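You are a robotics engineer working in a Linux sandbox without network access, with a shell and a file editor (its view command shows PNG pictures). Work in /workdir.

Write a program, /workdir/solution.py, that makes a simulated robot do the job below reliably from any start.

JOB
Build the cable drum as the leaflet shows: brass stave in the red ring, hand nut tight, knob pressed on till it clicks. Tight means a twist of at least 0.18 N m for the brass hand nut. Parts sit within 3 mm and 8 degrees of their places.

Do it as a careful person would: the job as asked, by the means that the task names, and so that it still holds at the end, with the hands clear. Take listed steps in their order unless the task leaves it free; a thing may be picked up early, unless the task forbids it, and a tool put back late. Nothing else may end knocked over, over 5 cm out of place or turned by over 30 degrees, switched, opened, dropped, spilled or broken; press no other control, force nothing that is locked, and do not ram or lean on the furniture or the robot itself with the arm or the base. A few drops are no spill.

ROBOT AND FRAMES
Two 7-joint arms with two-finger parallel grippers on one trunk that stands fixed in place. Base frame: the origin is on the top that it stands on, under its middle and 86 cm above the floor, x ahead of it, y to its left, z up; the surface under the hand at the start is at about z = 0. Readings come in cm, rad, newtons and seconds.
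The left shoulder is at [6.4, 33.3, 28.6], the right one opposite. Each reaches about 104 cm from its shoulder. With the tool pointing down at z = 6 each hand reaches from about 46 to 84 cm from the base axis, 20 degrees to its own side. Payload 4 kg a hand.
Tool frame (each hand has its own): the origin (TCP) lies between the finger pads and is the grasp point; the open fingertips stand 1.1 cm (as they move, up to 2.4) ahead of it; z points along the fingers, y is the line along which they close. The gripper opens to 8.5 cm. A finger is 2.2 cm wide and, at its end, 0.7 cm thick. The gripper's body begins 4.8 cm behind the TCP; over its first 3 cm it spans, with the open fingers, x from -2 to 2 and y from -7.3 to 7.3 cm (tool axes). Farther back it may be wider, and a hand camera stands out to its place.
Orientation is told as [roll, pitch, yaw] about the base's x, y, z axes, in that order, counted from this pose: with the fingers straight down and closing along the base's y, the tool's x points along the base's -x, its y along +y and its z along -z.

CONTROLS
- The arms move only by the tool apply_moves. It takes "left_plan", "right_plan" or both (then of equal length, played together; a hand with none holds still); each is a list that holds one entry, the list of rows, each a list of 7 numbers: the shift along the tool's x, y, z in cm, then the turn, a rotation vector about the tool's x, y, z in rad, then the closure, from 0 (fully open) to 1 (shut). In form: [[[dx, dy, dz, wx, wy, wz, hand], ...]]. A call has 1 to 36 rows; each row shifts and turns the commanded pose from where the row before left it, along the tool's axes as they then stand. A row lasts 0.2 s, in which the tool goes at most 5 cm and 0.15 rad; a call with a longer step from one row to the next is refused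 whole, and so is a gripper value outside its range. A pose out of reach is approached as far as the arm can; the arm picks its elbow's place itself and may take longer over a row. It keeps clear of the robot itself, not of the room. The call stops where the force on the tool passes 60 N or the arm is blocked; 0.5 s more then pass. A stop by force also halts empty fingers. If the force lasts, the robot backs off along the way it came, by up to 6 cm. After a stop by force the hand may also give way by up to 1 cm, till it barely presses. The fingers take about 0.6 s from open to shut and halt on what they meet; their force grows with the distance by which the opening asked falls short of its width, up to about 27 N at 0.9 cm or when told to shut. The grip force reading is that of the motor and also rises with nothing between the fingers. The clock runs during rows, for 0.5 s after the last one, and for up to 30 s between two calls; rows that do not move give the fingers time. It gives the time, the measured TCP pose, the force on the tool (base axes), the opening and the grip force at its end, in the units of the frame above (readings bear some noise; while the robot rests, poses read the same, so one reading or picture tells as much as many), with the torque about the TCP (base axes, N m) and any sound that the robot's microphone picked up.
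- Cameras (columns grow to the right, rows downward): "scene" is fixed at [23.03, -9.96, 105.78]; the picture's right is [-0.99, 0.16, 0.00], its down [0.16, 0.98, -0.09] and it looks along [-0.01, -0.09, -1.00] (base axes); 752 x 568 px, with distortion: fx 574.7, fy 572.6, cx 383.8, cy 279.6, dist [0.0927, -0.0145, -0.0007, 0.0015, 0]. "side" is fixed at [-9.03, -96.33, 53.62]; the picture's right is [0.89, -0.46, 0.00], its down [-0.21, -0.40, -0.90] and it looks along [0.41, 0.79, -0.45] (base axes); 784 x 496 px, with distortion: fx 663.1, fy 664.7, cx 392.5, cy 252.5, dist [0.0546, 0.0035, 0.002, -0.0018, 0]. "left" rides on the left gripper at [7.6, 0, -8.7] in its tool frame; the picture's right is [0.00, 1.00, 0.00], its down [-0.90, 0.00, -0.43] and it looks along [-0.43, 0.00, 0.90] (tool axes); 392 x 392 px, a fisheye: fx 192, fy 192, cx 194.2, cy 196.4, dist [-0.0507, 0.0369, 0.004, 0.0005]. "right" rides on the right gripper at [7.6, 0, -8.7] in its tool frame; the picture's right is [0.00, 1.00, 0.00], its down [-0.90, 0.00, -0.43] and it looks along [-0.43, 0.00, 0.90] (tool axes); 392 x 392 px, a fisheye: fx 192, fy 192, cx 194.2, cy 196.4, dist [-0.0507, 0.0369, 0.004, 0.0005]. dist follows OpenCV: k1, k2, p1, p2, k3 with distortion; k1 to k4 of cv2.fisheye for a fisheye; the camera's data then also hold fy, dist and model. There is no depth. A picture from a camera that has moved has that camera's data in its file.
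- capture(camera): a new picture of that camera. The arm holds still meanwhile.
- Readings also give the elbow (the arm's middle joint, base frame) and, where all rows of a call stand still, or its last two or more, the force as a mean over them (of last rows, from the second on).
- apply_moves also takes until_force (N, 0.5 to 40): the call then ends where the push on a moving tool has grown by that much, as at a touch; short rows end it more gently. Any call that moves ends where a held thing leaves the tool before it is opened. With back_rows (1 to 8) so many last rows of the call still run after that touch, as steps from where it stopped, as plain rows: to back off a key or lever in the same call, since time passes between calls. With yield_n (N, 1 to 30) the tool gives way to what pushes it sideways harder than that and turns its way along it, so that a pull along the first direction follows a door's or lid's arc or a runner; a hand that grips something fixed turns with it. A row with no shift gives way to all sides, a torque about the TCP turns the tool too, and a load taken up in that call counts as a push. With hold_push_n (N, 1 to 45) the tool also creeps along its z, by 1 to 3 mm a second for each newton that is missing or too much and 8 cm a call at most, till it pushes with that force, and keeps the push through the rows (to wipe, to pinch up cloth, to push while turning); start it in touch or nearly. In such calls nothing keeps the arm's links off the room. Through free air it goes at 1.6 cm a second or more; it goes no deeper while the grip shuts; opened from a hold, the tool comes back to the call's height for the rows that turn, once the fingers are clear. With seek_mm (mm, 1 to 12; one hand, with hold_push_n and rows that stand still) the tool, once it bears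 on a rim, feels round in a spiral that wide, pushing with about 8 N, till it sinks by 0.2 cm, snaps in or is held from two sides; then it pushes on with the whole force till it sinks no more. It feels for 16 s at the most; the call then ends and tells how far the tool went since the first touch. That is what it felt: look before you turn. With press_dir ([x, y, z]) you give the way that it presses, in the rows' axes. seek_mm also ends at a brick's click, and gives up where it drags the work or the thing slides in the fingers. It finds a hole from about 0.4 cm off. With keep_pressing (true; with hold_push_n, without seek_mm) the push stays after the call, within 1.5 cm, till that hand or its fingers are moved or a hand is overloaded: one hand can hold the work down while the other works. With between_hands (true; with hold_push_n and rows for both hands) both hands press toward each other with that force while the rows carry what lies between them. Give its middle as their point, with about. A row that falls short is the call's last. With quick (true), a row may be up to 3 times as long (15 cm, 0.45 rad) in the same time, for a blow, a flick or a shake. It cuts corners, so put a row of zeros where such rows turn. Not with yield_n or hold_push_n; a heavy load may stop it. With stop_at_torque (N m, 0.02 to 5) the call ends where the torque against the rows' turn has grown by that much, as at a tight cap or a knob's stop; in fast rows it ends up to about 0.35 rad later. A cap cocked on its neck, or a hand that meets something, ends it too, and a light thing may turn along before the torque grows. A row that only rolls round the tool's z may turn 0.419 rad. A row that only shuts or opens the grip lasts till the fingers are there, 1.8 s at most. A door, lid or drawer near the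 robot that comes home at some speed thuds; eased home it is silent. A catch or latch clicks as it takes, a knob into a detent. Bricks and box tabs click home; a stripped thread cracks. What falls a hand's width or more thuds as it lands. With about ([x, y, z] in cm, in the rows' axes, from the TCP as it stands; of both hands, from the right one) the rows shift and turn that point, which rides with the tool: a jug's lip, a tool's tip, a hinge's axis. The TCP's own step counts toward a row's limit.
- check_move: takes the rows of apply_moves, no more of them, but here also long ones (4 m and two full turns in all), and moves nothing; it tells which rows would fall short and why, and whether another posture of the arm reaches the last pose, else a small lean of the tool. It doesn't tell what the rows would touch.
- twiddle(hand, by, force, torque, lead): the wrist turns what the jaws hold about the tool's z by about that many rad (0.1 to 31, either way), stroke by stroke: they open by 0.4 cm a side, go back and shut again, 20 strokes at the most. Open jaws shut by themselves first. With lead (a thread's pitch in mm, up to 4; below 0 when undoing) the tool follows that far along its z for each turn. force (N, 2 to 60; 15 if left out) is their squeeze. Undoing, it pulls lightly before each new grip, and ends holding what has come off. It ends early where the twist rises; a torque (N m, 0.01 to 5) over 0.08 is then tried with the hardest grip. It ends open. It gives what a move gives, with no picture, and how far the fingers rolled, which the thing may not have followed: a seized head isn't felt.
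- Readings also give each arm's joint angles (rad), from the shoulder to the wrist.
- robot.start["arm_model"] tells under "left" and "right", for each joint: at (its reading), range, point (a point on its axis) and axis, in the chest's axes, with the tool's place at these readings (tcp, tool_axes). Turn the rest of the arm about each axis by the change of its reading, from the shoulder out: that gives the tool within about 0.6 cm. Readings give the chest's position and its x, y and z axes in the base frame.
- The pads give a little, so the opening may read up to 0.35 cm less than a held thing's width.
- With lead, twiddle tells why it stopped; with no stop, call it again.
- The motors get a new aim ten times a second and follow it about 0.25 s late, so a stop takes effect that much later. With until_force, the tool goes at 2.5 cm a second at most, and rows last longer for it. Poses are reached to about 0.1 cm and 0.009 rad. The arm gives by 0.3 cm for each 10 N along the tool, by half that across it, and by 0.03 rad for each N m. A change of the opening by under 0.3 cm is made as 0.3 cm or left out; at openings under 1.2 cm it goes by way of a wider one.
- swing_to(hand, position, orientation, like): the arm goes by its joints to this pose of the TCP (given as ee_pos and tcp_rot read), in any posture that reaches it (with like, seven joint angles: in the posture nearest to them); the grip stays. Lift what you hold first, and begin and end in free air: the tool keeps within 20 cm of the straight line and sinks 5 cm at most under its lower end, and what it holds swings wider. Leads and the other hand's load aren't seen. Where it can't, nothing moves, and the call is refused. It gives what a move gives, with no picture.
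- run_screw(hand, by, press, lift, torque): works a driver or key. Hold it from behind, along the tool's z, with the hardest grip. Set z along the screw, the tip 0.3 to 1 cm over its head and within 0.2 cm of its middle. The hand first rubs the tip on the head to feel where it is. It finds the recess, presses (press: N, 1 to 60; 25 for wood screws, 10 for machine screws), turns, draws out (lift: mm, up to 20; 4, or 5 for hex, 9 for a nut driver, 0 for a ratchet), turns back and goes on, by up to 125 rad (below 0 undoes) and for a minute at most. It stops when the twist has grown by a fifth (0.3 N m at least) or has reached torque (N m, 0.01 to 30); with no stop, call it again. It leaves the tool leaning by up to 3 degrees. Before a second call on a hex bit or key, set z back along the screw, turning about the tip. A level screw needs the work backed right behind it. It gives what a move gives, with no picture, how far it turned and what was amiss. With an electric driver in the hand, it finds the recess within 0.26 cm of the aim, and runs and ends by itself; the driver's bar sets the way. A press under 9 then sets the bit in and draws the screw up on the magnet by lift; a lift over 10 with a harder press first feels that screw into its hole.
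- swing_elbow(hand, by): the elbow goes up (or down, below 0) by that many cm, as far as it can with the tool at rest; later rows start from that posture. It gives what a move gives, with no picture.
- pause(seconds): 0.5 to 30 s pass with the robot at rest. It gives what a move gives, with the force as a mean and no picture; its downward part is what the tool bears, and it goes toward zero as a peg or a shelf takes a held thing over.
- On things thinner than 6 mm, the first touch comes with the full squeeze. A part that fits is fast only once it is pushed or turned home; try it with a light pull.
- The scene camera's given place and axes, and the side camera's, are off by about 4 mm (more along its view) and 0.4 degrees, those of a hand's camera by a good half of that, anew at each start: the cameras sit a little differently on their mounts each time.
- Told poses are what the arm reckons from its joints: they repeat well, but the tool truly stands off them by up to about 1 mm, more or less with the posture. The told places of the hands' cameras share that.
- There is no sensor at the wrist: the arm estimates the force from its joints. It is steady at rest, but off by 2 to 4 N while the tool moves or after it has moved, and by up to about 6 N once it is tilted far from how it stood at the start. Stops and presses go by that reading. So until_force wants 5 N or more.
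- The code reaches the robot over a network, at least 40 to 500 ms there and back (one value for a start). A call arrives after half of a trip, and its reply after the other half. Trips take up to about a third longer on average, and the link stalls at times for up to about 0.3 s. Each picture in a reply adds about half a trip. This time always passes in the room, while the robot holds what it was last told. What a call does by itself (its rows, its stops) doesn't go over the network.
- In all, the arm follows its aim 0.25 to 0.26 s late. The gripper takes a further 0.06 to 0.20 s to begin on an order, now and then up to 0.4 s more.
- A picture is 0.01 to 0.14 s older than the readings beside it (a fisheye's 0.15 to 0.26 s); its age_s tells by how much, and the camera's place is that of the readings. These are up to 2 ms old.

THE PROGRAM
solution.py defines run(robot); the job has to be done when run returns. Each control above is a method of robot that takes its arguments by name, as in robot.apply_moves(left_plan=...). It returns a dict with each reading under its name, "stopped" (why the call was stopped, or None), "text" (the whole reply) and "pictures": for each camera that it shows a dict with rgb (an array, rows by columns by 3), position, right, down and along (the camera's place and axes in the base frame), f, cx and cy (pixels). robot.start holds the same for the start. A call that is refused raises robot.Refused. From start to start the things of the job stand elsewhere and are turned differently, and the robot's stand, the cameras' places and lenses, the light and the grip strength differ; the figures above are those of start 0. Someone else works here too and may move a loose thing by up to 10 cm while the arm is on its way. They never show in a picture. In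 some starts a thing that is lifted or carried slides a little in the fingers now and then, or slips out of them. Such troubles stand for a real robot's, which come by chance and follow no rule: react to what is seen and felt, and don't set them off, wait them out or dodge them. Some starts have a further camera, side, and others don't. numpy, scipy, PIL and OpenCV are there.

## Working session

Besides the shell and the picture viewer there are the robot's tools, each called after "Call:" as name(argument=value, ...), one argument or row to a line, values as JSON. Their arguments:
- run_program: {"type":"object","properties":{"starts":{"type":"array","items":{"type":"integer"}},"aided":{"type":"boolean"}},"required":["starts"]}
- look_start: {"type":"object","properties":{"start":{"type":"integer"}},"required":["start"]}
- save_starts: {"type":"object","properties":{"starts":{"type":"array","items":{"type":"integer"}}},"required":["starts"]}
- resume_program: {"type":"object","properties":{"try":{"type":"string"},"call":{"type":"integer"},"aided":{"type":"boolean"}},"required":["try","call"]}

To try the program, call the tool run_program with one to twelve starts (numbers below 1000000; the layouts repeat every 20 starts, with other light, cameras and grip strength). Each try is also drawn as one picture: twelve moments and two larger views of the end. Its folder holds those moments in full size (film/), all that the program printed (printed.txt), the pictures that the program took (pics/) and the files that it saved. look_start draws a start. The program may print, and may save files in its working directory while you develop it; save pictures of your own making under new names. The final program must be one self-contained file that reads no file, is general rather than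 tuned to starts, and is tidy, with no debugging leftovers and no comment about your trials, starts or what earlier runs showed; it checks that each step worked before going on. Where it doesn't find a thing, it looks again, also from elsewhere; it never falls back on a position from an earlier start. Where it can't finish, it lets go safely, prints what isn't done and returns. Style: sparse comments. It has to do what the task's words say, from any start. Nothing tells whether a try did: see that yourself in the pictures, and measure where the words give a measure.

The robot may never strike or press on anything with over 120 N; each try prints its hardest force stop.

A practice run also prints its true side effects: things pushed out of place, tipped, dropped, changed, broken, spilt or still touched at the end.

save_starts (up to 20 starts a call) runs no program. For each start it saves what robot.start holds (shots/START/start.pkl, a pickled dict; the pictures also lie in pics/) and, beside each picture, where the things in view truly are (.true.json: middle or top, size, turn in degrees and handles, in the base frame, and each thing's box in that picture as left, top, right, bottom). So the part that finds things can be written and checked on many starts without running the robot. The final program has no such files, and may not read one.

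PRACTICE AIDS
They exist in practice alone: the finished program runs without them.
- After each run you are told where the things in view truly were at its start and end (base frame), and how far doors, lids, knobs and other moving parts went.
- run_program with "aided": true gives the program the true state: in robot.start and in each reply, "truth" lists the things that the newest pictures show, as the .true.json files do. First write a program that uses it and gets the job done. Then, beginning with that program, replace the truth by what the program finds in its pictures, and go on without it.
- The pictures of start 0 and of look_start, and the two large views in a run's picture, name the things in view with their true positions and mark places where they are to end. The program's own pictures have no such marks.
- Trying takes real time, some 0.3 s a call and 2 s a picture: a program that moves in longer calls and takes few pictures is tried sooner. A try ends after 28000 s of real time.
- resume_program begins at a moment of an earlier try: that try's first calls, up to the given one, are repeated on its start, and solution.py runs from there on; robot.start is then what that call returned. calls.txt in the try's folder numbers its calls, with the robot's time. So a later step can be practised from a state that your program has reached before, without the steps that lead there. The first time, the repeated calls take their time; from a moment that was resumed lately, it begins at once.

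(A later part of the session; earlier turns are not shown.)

Call:
run_program(
  starts=[27,33,35,36,21,22,24,25,26,29],
  aided=true,
)

```text
start 27: the program ran to its end; ended at 1611 s after 747 calls; force stops 0; side effects: none; picture: runs/013_start27/film.png
truly, at the start (base frame, cm): flanged drum shaft middle [30.5, -15.9, 7.4], turned -178.0 degrees; brass stave middle [30.7, 3.7, 4.5], turned -92.0 degrees; silver stave middle [30.5, -2.1, 4.5], turned -92.0 degrees; silver stave middle [24.9, 9.7, 4.5], turned -92.0 degrees; silver stave middle [24.7, 3.9, 4.5], turned -92.0 degrees; silver stave middle [24.5, -1.9, 4.5], turned -92.0 degrees; silver stave middle [30.9, 9.5, 4.5], turned -92.0 degrees; long sleeve middle [23.4, -26.5, 1.3], turned -170.0 degrees; top flange middle [40.2, 3.4, 2.1], turned -92.0 degrees; red ball bearing middle [19.5, -46.4, 1.5], turned -53.0 degrees; blue collar middle [34.7, -48.1, 1.2], turned -119.0 degrees; drum sprocket middle [22.7, -37.9, 1.7], turned 170.0 degrees; orange crank arm middle [40.5, -42.5, 2.9], turned -48.0 degrees; thick washer middle [27.8, -44.5, 2.0], turned -79.0 degrees; brass hand nut middle [26.4, -50.3, 0.8], turned -137.0 degrees; black crank knob middle [26.5, -25.6, 1.5], turned 10.0 degrees
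truly, at the end (base frame, cm): flanged drum shaft middle [30.5, -15.9, 7.4], turned -178.0 degrees; brass stave middle [30.8, -7.0, 2.1], turned -176.0 degrees; silver stave middle [31.6, -6.9, 0.7], turned -78.0 degrees; silver stave middle [30.7, -20.1, 3.7], turned -70.0 degrees; silver stave middle [26.9, -18.1, 3.7], turned -117.0 degrees; silver stave middle [34.2, -17.8, 3.7], turned -58.0 degrees; silver stave middle [26.8, -13.9, 3.7], turned -115.0 degrees; long sleeve middle [30.4, -15.9, 3.7], turned 104.0 degrees; top flange middle [30.5, -15.8, 7.3], turned -57.0 degrees; red ball bearing middle [30.5, -15.9, 8.9], turned -43.0 degrees; blue collar middle [30.5, -15.9, 10.1], turned -115.0 degrees; drum sprocket middle [30.5, -15.9, 11.5], turned -58.0 degrees; orange crank arm middle [27.7, -16.0, 11.4], turned -178.0 degrees; thick washer middle [30.4, -15.9, 13.4], turned -58.0 degrees; brass hand nut middle [30.5, -15.9, 14.9], turned -121.0 degrees; black crank knob middle [24.5, -16.0, 14.2], turned -55.0 degrees
[289] IMPASSE neither hand can take the silver stave
[413] IMPASSE the brass stave is not in sight
39 notes; 
calls 747 sim 1610.5 real 3529 robot 2514

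start 33: the program ran to its end; ended at 1364 s after 704 calls; force stops 0; side effects: none; picture: runs/013_start33/film.png
truly, at the start (base frame, cm): flanged drum shaft middle [36.1, 26.7, 7.4], turned 146.0 degrees; brass stave middle [50.2, 39.6, 4.5], turned -135.0 degrees; silver stave middle [46.0, 35.5, 4.5], turned -135.0 degrees; silver stave middle [50.1, 47.9, 4.5], turned -135.0 degrees; silver stave middle [45.9, 43.9, 4.5], turned -135.0 degrees; silver stave middle [41.8, 39.8, 4.5], turned -135.0 degrees; silver stave middle [54.3, 43.7, 4.5], turned -135.0 degrees; long sleeve middle [27.0, 23.9, 1.3], turned 136.0 degrees; top flange middle [58.9, 24.8, 2.1], turned -54.0 degrees; red ball bearing middle [12.7, 11.8, 1.5], turned -49.0 degrees; blue collar middle [12.3, 3.1, 0.7], turned -43.0 degrees; drum sprocket middle [25.2, 12.3, 1.7], turned -135.0 degrees; orange crank arm middle [33.0, 1.8, 3.3], turned -135.0 degrees; thick washer middle [19.2, 6.3, 2.0], turned -135.0 degrees; brass hand nut middle [28.3, -4.5, 1.8], turned -163.0 degrees; black crank knob middle [33.2, 19.5, 1.8], turned 134.0 degrees
truly, at the end (base frame, cm): flanged drum shaft middle [36.1, 26.7, 7.4], turned 146.0 degrees; brass stave middle [38.5, 30.2, 3.7], turned 132.0 degrees; silver stave middle [31.9, 27.0, 3.7], turned -169.0 degrees; silver stave middle [38.0, 22.9, 3.7], turned -139.0 degrees; silver stave middle [33.8, 23.3, 3.7], turned -125.0 degrees; silver stave middle [39.8, 33.4, 0.7], turned 81.0 degrees; silver stave middle [34.3, 30.5, 3.7], turned 108.0 degrees; long sleeve middle [36.2, 26.7, 3.7], turned -156.0 degrees; top flange middle [36.1, 26.7, 7.3], turned -154.0 degrees; red ball bearing middle [36.1, 26.7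, 8.9], turned 53.0 degrees; blue collar middle [36.2, 26.7, 10.1], turned -27.0 degrees; drum sprocket middle [36.1, 26.7, 11.5], turned -94.0 degrees; orange crank arm middle [33.5, 28.5, 13.1], turned 146.0 degrees; thick washer middle [36.1, 26.7, 13.7], turned -106.0 degrees; brass hand nut middle [36.1, 26.7, 14.9], turned -123.0 degrees; black crank knob middle [31.4, 30.5, 15.0], turned -51.0 degrees
[236] IMPASSE neither hand can take the silver stave
49 notes; 
calls 704 sim 1364.2 real 3068 robot 2478

start 35: the program ran to its end; ended at 1763 s after 739 calls; force stops 0; side effects: none; picture: runs/013_start35/film.png
truly, at the start (base frame, cm): flanged drum shaft middle [33.1, 28.8, 7.4], turned -40.0 degrees; brass stave middle [52.5, 40.2, 4.5], turned -132.0 degrees; silver stave middle [48.6, 35.9, 4.5], turned -132.0 degrees; silver stave middle [51.9, 48.6, 4.5], turned -132.0 degrees; silver stave middle [48.1, 44.3, 4.5], turned -132.0 degrees; silver stave middle [44.2, 40.0, 4.5], turned -132.0 degrees; silver stave middle [56.4, 44.5, 4.5], turned -132.0 degrees; long sleeve middle [24.1, 21.5, 3.5], turned 94.0 degrees; top flange middle [53.9, 27.0, 2.1], turned -130.0 degrees; red ball bearing middle [21.7, -1.3, 1.3], turned 30.0 degrees; blue collar middle [9.8, 10.2, 1.3], turned -43.0 degrees; drum sprocket middle [25.3, 13.3, 1.7], turned -137.0 degrees; orange crank arm middle [32.8, 2.5, 3.3], turned -137.0 degrees; thick washer middle [19.1, 7.5, 2.0], turned -137.0 degrees; brass hand nut middle [13.5, 3.0, 0.8], turned 156.0 degrees; black crank knob middle [31.2, 10.6, 2.8], turned 43.0 degrees
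truly, at the end (base frame, cm): flanged drum shaft middle [33.1, 28.9, 7.4], turned -40.0 degrees; brass stave middle [30.4, 25.6, 3.7], turned -159.0 degrees; silver stave middle [42.6, 32.2, 0.7], turned -16.0 degrees; silver stave middle [35.8, 32.1, 3.7], turned 111.0 degrees; silver stave middle [37.2, 28.2, 3.7], turned 125.0 degrees; silver stave middle [31.7, 32.8, 3.7], turned 155.0 degrees; silver stave middle [34.5, 24.9, 3.7], turned -85.0 degrees; long sleeve middle [33.0, 28.8, 3.7], turned 128.0 degrees; top flange middle [53.9, 27.0, 2.1], turned -130.0 degrees; red ball bearing middle [33.1, 28.8, 6.7], turned 44.0 degrees; blue collar middle [33.1, 28.8, 7.9], turned -100.0 degrees; drum sprocket middle [33.0, 28.9, 11.5], turned -100.0 degrees; orange crank arm middle [35.5, 26.8, 13.1], turned -40.0 degrees; thick washer middle [33.1, 28.9, 13.7], turned -100.0 degrees; brass hand nut middle [33.1, 28.9, 14.9], turned -133.0 degrees; black crank knob middle [36.9, 26.0, 13.6], turned 175.0 degrees
Stopped: neither hand can take the knob. Not done: knob.
[374] IMPASSE the silver stave is not in sight
[427] IMPASSE neither hand can take the top flange
[738] IMPASSE neither hand can take the knob
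36 notes; 
calls 739 sim 1762.8 real 3611 robot 2712

start 36: the program ran to its end; ended at 991 s after 679 calls; force stops 0; side effects: none; picture: runs/013_start36/film.png
truly, at the start (base frame, cm): flanged drum shaft middle [38.0, 25.4, 7.4], turned 67.0 degrees; brass stave middle [50.7, 42.0, 4.5], turned -138.0 degrees; silver stave middle [46.3, 38.1, 4.5], turned -138.0 degrees; silver stave middle [51.0, 50.4, 4.5], turned -138.0 degrees; silver stave middle [46.7, 46.5, 4.5], turned -138.0 degrees; silver stave middle [42.3, 42.6, 4.5], turned -138.0 degrees; silver stave middle [55.0, 45.9, 4.5], turned -138.0 degrees; long sleeve middle [28.7, 17.1, 3.5], turned -17.0 degrees; top flange middle [61.3, 28.1, 1.9], turned 35.0 degrees; red ball bearing middle [15.7, 17.6, 1.3], turned 90.0 degrees; blue collar middle [34.2, 1.5, 1.7], turned 134.0 degrees; drum sprocket middle [25.2, 12.3, 1.7], turned -135.0 degrees; orange crank arm middle [19.3, -3.6, 2.0], turned -129.0 degrees; thick washer middle [19.2, 6.3, 2.0], turned -135.0 degrees; brass hand nut middle [24.7, -6.6, 0.8], turned 75.0 degrees; black crank knob middle [40.2, 14.9, 1.4], turned -60.0 degrees
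truly, at the end (base frame, cm): flanged drum shaft middle [38.0, 25.3, 7.4], turned 67.0 degrees; brass stave middle [50.7, 42.0, 4.5], turned -138.0 degrees; silver stave middle [35.2, 50.5, 0.7], turned -169.0 degrees; silver stave middle [51.0, 50.3, 4.5], turned -138.0 degrees; silver stave middle [44.8, 31.7, 0.7], turned -172.0 degrees; silver stave middle [42.3, 42.6, 4.5], turned -138.0 degrees; silver stave middle [40.3, 35.6, 1.0], turned -30.0 degrees; long sleeve middle [38.0, 25.3, 3.7], turned 4.0 degrees; top flange middle [61.3, 28.1, 1.9], turned 35.0 degrees; red ball bearing middle [15.7, 17.6, 1.3], turned 90.0 degrees; blue collar middle [34.2, 1.5, 1.7], turned 134.0 degrees; drum sprocket middle [25.2, 12.3, 1.7], turned -135.0 degrees; orange crank arm middle [19.3, -3.6, 2.0], turned -129.0 degrees; thick washer middle [19.2, 6.3, 2.0], turned -135.0 degrees; brass hand nut middle [24.7, -6.6, 0.8], turned 75.0 degrees; black crank knob middle [40.2, 14.9, 1.4], turned -60.0 degrees
Stopped: there is no place to lay the silver stave down. Not done: silver stave, silver stave, silver stave, silver stave, silver stave, brass stave, top flange, bearing, collar, sprocket, crank arm, washer, hand nut, knob.
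[674] IMPASSE there is no place to lay the silver stave down
24 notes; 
calls 679 sim 991.0 real 2392 robot 1958

start 21: the program ran to its end; ended at 886 s after 478 calls; force stops 0; side effects: none; picture: runs/013_start21/film.png
truly, at the start (base frame, cm): flanged drum shaft middle [31.8, 26.1, 7.4], turned -145.0 degrees; brass stave middle [47.2, 38.1, 4.5], turned -131.0 degrees; silver stave middle [43.4, 33.7, 4.5], turned -131.0 degrees; silver stave middle [46.5, 46.4, 4.5], turned -131.0 degrees; silver stave middle [42.7, 42.1, 4.5], turned -131.0 degrees; silver stave middle [38.9, 37.7, 4.5], turned -131.0 degrees; silver stave middle [51.0, 42.5, 4.5], turned -131.0 degrees; long sleeve middle [28.4, 16.4, 1.3], turned -40.0 degrees; top flange middle [53.4, 22.3, 2.1], turned 38.0 degrees; red ball bearing middle [12.8, -9.3, 0.5], turned 167.0 degrees; blue collar middle [14.2, -2.2, 1.2], turned -86.0 degrees; drum sprocket middle [20.5, 9.7, 1.7], turned -130.0 degrees; orange crank arm middle [24.9, -6.5, 2.5], turned -93.0 degrees; thick washer middle [15.1, 3.1, 2.0], turned -130.0 degrees; brass hand nut middle [7.2, 6.2, 1.8], turned -7.0 degrees; black crank knob middle [28.3, 7.8, 2.8], turned -3.0 degrees
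truly, at the end (base frame, cm): flanged drum shaft middle [31.9, 26.0, 7.4], turned -145.0 degrees; brass stave middle [29.5, 29.5, 3.7], turned -160.0 degrees; silver stave middle [27.8, 25.6, 3.7], turned -145.0 degrees; silver stave middle [36.1, 26.4, 3.7], turned 126.0 degrees; silver stave middle [34.4, 22.6, 3.7], turned -132.0 degrees; silver stave middle [33.7, 29.8, 3.7], turned -130.0 degrees; silver stave middle [30.2, 22.2, 3.7], turned -129.0 degrees; long sleeve middle [31.9, 26.0, 3.7], turned -1.0 degrees; top flange middle [32.0, 26.0, 7.3], turned 35.0 degrees; red ball bearing middle [31.9, 26.0, 8.9], turned 172.0 degrees; blue collar middle [32.0, 26.1, 10.1], turned -61.0 degrees; drum sprocket middle [32.0, 26.0, 11.5], turned -25.0 degrees; orange crank arm middle [29.4, 24.2, 13.1], turned -145.0 degrees; thick washer middle [31.9, 26.0, 13.7], turned -89.0 degrees; brass hand nut middle [31.9, 26.0, 14.9], turned 32.0 degrees; black crank knob middle [26.6, 22.3, 13.6], turned 66.0 degrees
Stopped: neither hand can take the knob. Not done: knob.
[477] IMPASSE neither hand can take the knob
16 notes; 
calls 478 sim 886.1 real 2378 robot 1682

start 22: the program ran to its end; ended at 1530 s after 871 calls; force stops 0; side effects: none; picture: runs/013_start22/film.png
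truly, at the start (base frame, cm): flanged drum shaft middle [32.6, 28.6, 7.4], turned -130.0 degrees; brass stave middle [51.3, 40.1, 4.5], turned -128.0 degrees; silver stave middle [47.8, 35.5, 4.5], turned -128.0 degrees; silver stave middle [50.1, 48.3, 4.5], turned -128.0 degrees; silver stave middle [46.6, 43.8, 4.5], turned -128.0 degrees; silver stave middle [43.0, 39.2, 4.5], turned -128.0 degrees; silver stave middle [54.9, 44.7, 4.5], turned -128.0 degrees; long sleeve middle [23.0, 26.8, 1.3], turned -11.0 degrees; top flange middle [58.3, 24.8, 2.1], turned 144.0 degrees; red ball bearing middle [17.9, 15.3, 1.5], turned -137.0 degrees; blue collar middle [12.5, 8.9, 1.7], turned -160.0 degrees; drum sprocket middle [30.1, 14.3, 1.7], turned 138.0 degrees; orange crank arm middle [23.2, -3.0, 2.5], turned 66.0 degrees; thick washer middle [18.4, 6.8, 2.0], turned -137.0 degrees; brass hand nut middle [12.9, -0.2, 0.8], turned -78.0 degrees; black crank knob middle [37.3, 7.6, 2.8], turned -25.0 degrees
truly, at the end (base frame, cm): flanged drum shaft middle [30.3, 28.1, 7.4], turned -130.0 degrees; brass stave middle [27.1, 30.8, 3.7], turned 179.0 degrees; silver stave middle [33.5, 25.4, 3.7], turned -9.0 degrees; silver stave middle [31.1, 32.2, 3.7], turned 168.0 degrees; silver stave middle [34.3, 29.5, 3.7], turned 72.0 degrees; silver stave middle [26.4, 26.6, 3.7], turned -156.0 degrees; silver stave middle [29.6, 24.0, 3.7], turned -115.0 degrees; long sleeve middle [30.3, 28.1, 3.7], turned -24.0 degrees; top flange middle [30.4, 28.1, 7.3], turned -129.0 degrees; red ball bearing middle [30.3, 28.0, 8.9], turned -101.0 degrees; blue collar middle [30.3, 28.1, 10.1], turned -110.0 degrees; drum sprocket middle [30.3, 28.1, 11.5], turned 170.0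 degrees; orange crank arm middle [28.9, 20.1, 1.5], turned 158.0 degrees; thick washer middle [30.3, 28.0, 13.2], turned -100.0 degrees; brass hand nut middle [30.3, 28.1, 14.9], turned -104.0 degrees; black crank knob middle [11.6, 27.3, 1.4], turned 64.0 degrees
[646] IMPASSE neither hand can take the crank arm
32 notes; 
calls 871 sim 1529.9 real 3832 robot 2807

start 24: the program ran to its end; ended at 1412 s after 737 calls; force stops 0; side effects: none; picture: runs/013_start24/film.png
truly, at the start (base frame, cm): flanged drum shaft middle [35.4, 28.1, 7.4], turned -126.0 degrees; brass stave middle [49.8, 42.4, 4.5], turned -126.0 degrees; silver stave middle [46.4, 37.7, 4.5], turned -126.0 degrees; silver stave middle [48.3, 50.6, 4.5], turned -126.0 degrees; silver stave middle [44.9, 45.9, 4.5], turned -126.0 degrees; silver stave middle [41.5, 41.2, 4.5], turned -126.0 degrees; silver stave middle [53.2, 47.1, 4.5], turned -126.0 degrees; long sleeve middle [21.6, 19.6, 3.5], turned -133.0 degrees; top flange middle [57.5, 36.8, 2.1], turned -126.0 degrees; red ball bearing middle [21.1, -0.9, 1.3], turned 70.0 degrees; blue collar middle [32.3, 1.3, 1.7], turned 85.0 degrees; drum sprocket middle [24.4, 13.1, 1.7], turned -133.0 degrees; orange crank arm middle [15.5, 17.2, 2.5], turned 132.0 degrees; thick washer middle [18.6, 6.9, 2.0], turned -133.0 degrees; brass hand nut middle [11.7, 1.0, 0.8], turned -174.0 degrees; black crank knob middle [40.1, 16.0, 1.5], turned -83.0 degrees
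truly, at the end (base frame, cm): flanged drum shaft middle [35.4, 28.0, 7.4], turned -126.0 degrees; brass stave middle [32.1, 30.5, 3.7], turned -110.0 degrees; silver stave middle [31.6, 26.3, 3.7], turned -63.0 degrees; silver stave middle [47.9, 50.2, 4.5], turned -130.0 degrees; silver stave middle [38.9, 25.6, 3.7], turned -81.0 degrees; silver stave middle [35.8, 32.2, 3.7], turned 85.0 degrees; silver stave middle [40.5, 29.4, 1.9], turned -95.0 degrees; long sleeve middle [35.5, 28.0, 3.7], turned -93.0 degrees; top flange middle [35.4, 28.0, 7.3], turned -126.0 degrees; red ball bearing middle [35.4, 28.1, 8.9], turned -13.0 degrees; blue collar middle [35.5, 28.0, 10.1], turned 117.0 degrees; drum sprocket middle [35.4, 28.1, 11.5], turned -126.0 degrees; orange crank arm middle [33.6, 25.5, 13.1], turned -126.0 degrees; thick washer middle [35.4, 28.0, 13.6], turned -126.0 degrees; brass hand nut middle [35.4, 28.0, 14.9], turned -105.0 degrees; black crank knob middle [31.6, 22.7, 13.6], turned -153.0 degrees
Stopped: neither hand can take the knob. Not done: knob.
[253] IMPASSE the silver stave is not in sight
[736] IMPASSE neither hand can take the knob
31 notes; 
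calls 737 sim 1411.8 real 3092 robot 2427

start 25: the program ran to its end; ended at 1037 s after 534 calls; force stops 0; side effects: none; picture: runs/013_start25/film.png
truly, at the start (base frame, cm): flanged drum shaft middle [41.2, 22.4, 7.4], turned 33.0 degrees; brass stave middle [49.0, 41.5, 4.5], turned -130.0 degrees; silver stave middle [45.3, 37.1, 4.5], turned -130.0 degrees; silver stave middle [48.2, 49.8, 4.5], turned -130.0 degrees; silver stave middle [44.5, 45.4, 4.5], turned -130.0 degrees; silver stave middle [40.7, 41.0, 4.5], turned -130.0 degrees; silver stave middle [52.8, 45.9, 4.5], turned -130.0 degrees; long sleeve middle [22.2, 23.1, 3.5], turned -96.0 degrees; top flange middle [56.2, 35.4, 2.1], turned -130.0 degrees; red ball bearing middle [18.1, -7.9, 0.5], turned 166.0 degrees; blue collar middle [10.7, 4.0, 0.7], turned -73.0 degrees; drum sprocket middle [26.7, 19.7, 1.7], turned 137.0 degrees; orange crank arm middle [28.0, -1.9, 2.8], turned -156.0 degrees; thick washer middle [18.2, 8.3, 2.0], turned -132.0 degrees; brass hand nut middle [26.8, 9.0, 1.8], turned 35.0 degrees; black crank knob middle [35.9, -1.2, 1.5], turned -162.0 degrees
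truly, at the end (base frame, cm): flanged drum shaft middle [41.3, 22.3, 7.4], turned 33.0 degrees; brass stave middle [43.5, 18.8, 3.7], turned -132.0 degrees; silver stave middle [43.2, 26.0, 3.7], turned 32.0 degrees; silver stave middle [37.1, 22.1, 3.7], turned -133.0 degrees; silver stave middle [39.0, 25.8, 3.7], turned -132.0 degrees; silver stave middle [39.4, 18.6, 3.7], turned -112.0 degrees; silver stave middle [45.5, 22.5, 3.7], turned -177.0 degrees; long sleeve middle [41.3, 22.4, 3.7], turned -64.0 degrees; top flange middle [41.3, 22.3, 7.3], turned -147.0 degrees; red ball bearing middle [41.3, 22.3, 8.9], turned -166.0 degrees; blue collar middle [41.3, 22.3, 10.1], turned -26.0 degrees; drum sprocket middle [41.3, 22.3, 11.5], turned -147.0 degrees; orange crank arm middle [44.0, 24.1, 13.1], turned 33.0 degrees; thick washer middle [41.3, 22.3, 13.7], turned -97.0 degrees; brass hand nut middle [41.3, 22.3, 14.9], turned 64.0 degrees; black crank knob middle [43.5, 30.7, 1.5], turned -101.0 degrees
Stopped: neither hand can take the knob. Not done: knob.
[533] IMPASSE neither hand can take the knob
20 notes; 
calls 534 sim 1036.5 real 2156 robot 1933

start 26: the program ran to its end; ended at 1347 s after 636 calls; force stops 0; side effects: none; picture: runs/013_start26/film.png
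truly, at the start (base frame, cm): flanged drum shaft middle [34.6, 27.2, 7.4], turned 142.0 degrees; brass stave middle [52.8, 39.9, 4.5], turned -138.0 degrees; silver stave middle [48.5, 36.0, 4.5], turned -138.0 degrees; silver stave middle [53.1, 48.2, 4.5], turned -138.0 degrees; silver stave middle [48.8, 44.3, 4.5], turned -138.0 degrees; silver stave middle [44.5, 40.4, 4.5], turned -138.0 degrees; silver stave middle [57.1, 43.8, 4.5], turned -138.0 degrees; long sleeve middle [19.6, 20.8, 3.5], turned 133.0 degrees; top flange middle [56.4, 24.0, 2.1], turned 130.0 degrees; red ball bearing middle [7.1, 6.5, 0.5], turned -17.0 degrees; blue collar middle [24.7, -4.7, 1.7], turned 86.0 degrees; drum sprocket middle [24.9, 12.6, 1.7], turned -138.0 degrees; orange crank arm middle [32.1, 1.6, 3.3], turned 45.0 degrees; thick washer middle [18.6, 6.9, 2.0], turned -138.0 degrees; brass hand nut middle [24.1, 3.1, 1.8], turned 42.0 degrees; black crank knob middle [31.5, 13.0, 2.8], turned -141.0 degrees
truly, at the end (base frame, cm): flanged drum shaft middle [34.6, 27.2, 7.4], turned 142.0 degrees; brass stave middle [37.2, 30.5, 3.7], turned 78.0 degrees; silver stave middle [27.7, 21.3, 0.7], turned 67.0 degrees; silver stave middle [35.7, 31.3, 1.9], turned 130.0 degrees; silver stave middle [37.9, 12.6, 0.7], turned 115.0 degrees; silver stave middle [30.4, 27.8, 3.7], turned -144.0 degrees; silver stave middle [33.0, 31.1, 3.7], turned 164.0 degrees; long sleeve middle [34.5, 27.2, 3.7], turned 168.0 degrees; top flange middle [43.0, 24.5, 1.9], turned 172.0 degrees; red ball bearing middle [34.6, 27.3, 6.7], turned 9.0 degrees; blue collar middle [34.6, 27.3, 7.9], turned 100.0 degrees; drum sprocket middle [34.6, 27.2, 11.5], turned -98.0 degrees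; orange crank arm middle [32.1, 29.2, 13.1], turned 142.0 degrees; thick washer middle [34.5, 27.2, 13.7], turned -113.0 degrees; brass hand nut middle [34.6, 27.2, 14.9], turned 93.0 degrees; black crank knob middle [42.6, 52.5, 1.8], turned -105.0 degrees
Stopped: the drum is not in sight. Not done: knob.
[321] IMPASSE neither hand can take the top flange
[630] IMPASSE the drum is not in sight
27 notes; 
calls 636 sim 1346.9 real 2938 robot 2311

start 29: the program ran to its end; ended at 1517 s after 744 calls; force stops 0; side effects: none; picture: runs/013_start29/film.png
truly, at the start (base frame, cm): flanged drum shaft middle [34.0, 28.0, 7.4], turned 82.0 degrees; brass stave middle [49.8, 41.7, 4.5], turned -133.0 degrees; silver stave middle [45.9, 37.5, 4.5], turned -133.0 degrees; silver stave middle [49.3, 50.1, 4.5], turned -133.0 degrees; silver stave middle [45.4, 45.8, 4.5], turned -133.0 degrees; silver stave middle [41.5, 41.5, 4.5], turned -133.0 degrees; silver stave middle [53.7, 46.0, 4.5], turned -133.0 degrees; long sleeve middle [22.6, 18.9, 3.5], turned -135.0 degrees; top flange middle [57.7, 24.5, 1.9], turned -42.0 degrees; red ball bearing middle [18.5, 14.8, 1.5], turned -135.0 degrees; blue collar middle [33.3, -3.4, 1.3], turned 39.0 degrees; drum sprocket middle [25.2, 12.3, 1.7], turned -135.0 degrees; orange crank arm middle [18.2, -1.5, 1.5], turned -64.0 degrees; thick washer middle [19.2, 6.3, 2.0], turned -135.0 degrees; brass hand nut middle [29.0, 5.5, 1.8], turned -132.0 degrees; black crank knob middle [36.5, 7.2, 2.8], turned -32.0 degrees
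truly, at the end (base frame, cm): flanged drum shaft middle [33.9, 27.9, 7.4], turned 82.0 degrees; brass stave middle [38.1, 27.3, 3.7], turned 107.0 degrees; silver stave middle [32.4, 31.8, 3.7], turned -129.0 degrees; silver stave middle [35.5, 24.0, 3.7], turned -128.0 degrees; silver stave middle [31.4, 24.6, 3.7], turned -128.0 degrees; silver stave middle [29.8, 28.5, 3.7], turned 169.0 degrees; silver stave middle [36.5, 31.3, 3.7], turned -173.0 degrees; long sleeve middle [33.9, 27.9, 3.7], turned 22.0 degrees; top flange middle [33.9, 27.9, 7.3], turned 22.0 degrees; red ball bearing middle [33.9, 27.9, 8.9], turned -130.0 degrees; blue collar middle [33.9, 27.9, 10.1], turned 4.0 degrees; drum sprocket middle [33.9, 27.9, 11.5], turned -98.0 degrees; orange crank arm middle [34.4, 31.0, 13.1], turned 82.0 degrees; thick washer middle [33.9, 27.9, 13.7], turned -114.0 degrees; brass hand nut middle [33.9, 27.9, 14.9], turned -78.0 degrees; black crank knob middle [34.6, 33.7, 15.0], turned 16.0 degrees
23 notes; 
calls 744 sim 1517.1 real 3872 robot 2780
```

```bash
cd /workdir; ls; wc -l src/*; ls runs | tail -30
```

```text
pics
runs
shots
solution.py
src
src_010
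src_012
start0
w
   366 src/10_geom.py
    59 src/20_parts.py
   236 src/30_vision.py
   229 src/40_find.py
   209 src/50_arm.py
   160 src/60_hand.py
   258 src/70_bench.py
   196 src/80_grip.py
   356 src/90_job.py
  2069 total
010_start3
010_start4
010_start5
010_start6
010_start7
010_start8
010_start9
011_start8
012_start0
012_start10
012_start12
012_start13
012_start14
012_start15
012_start16
012_start17
012_start18
012_start19
012_start3
012_start7
013_start21
013_start22
013_start24
013_start25
013_start26
013_start27
013_start29
013_start33
013_start35
013_start36
```

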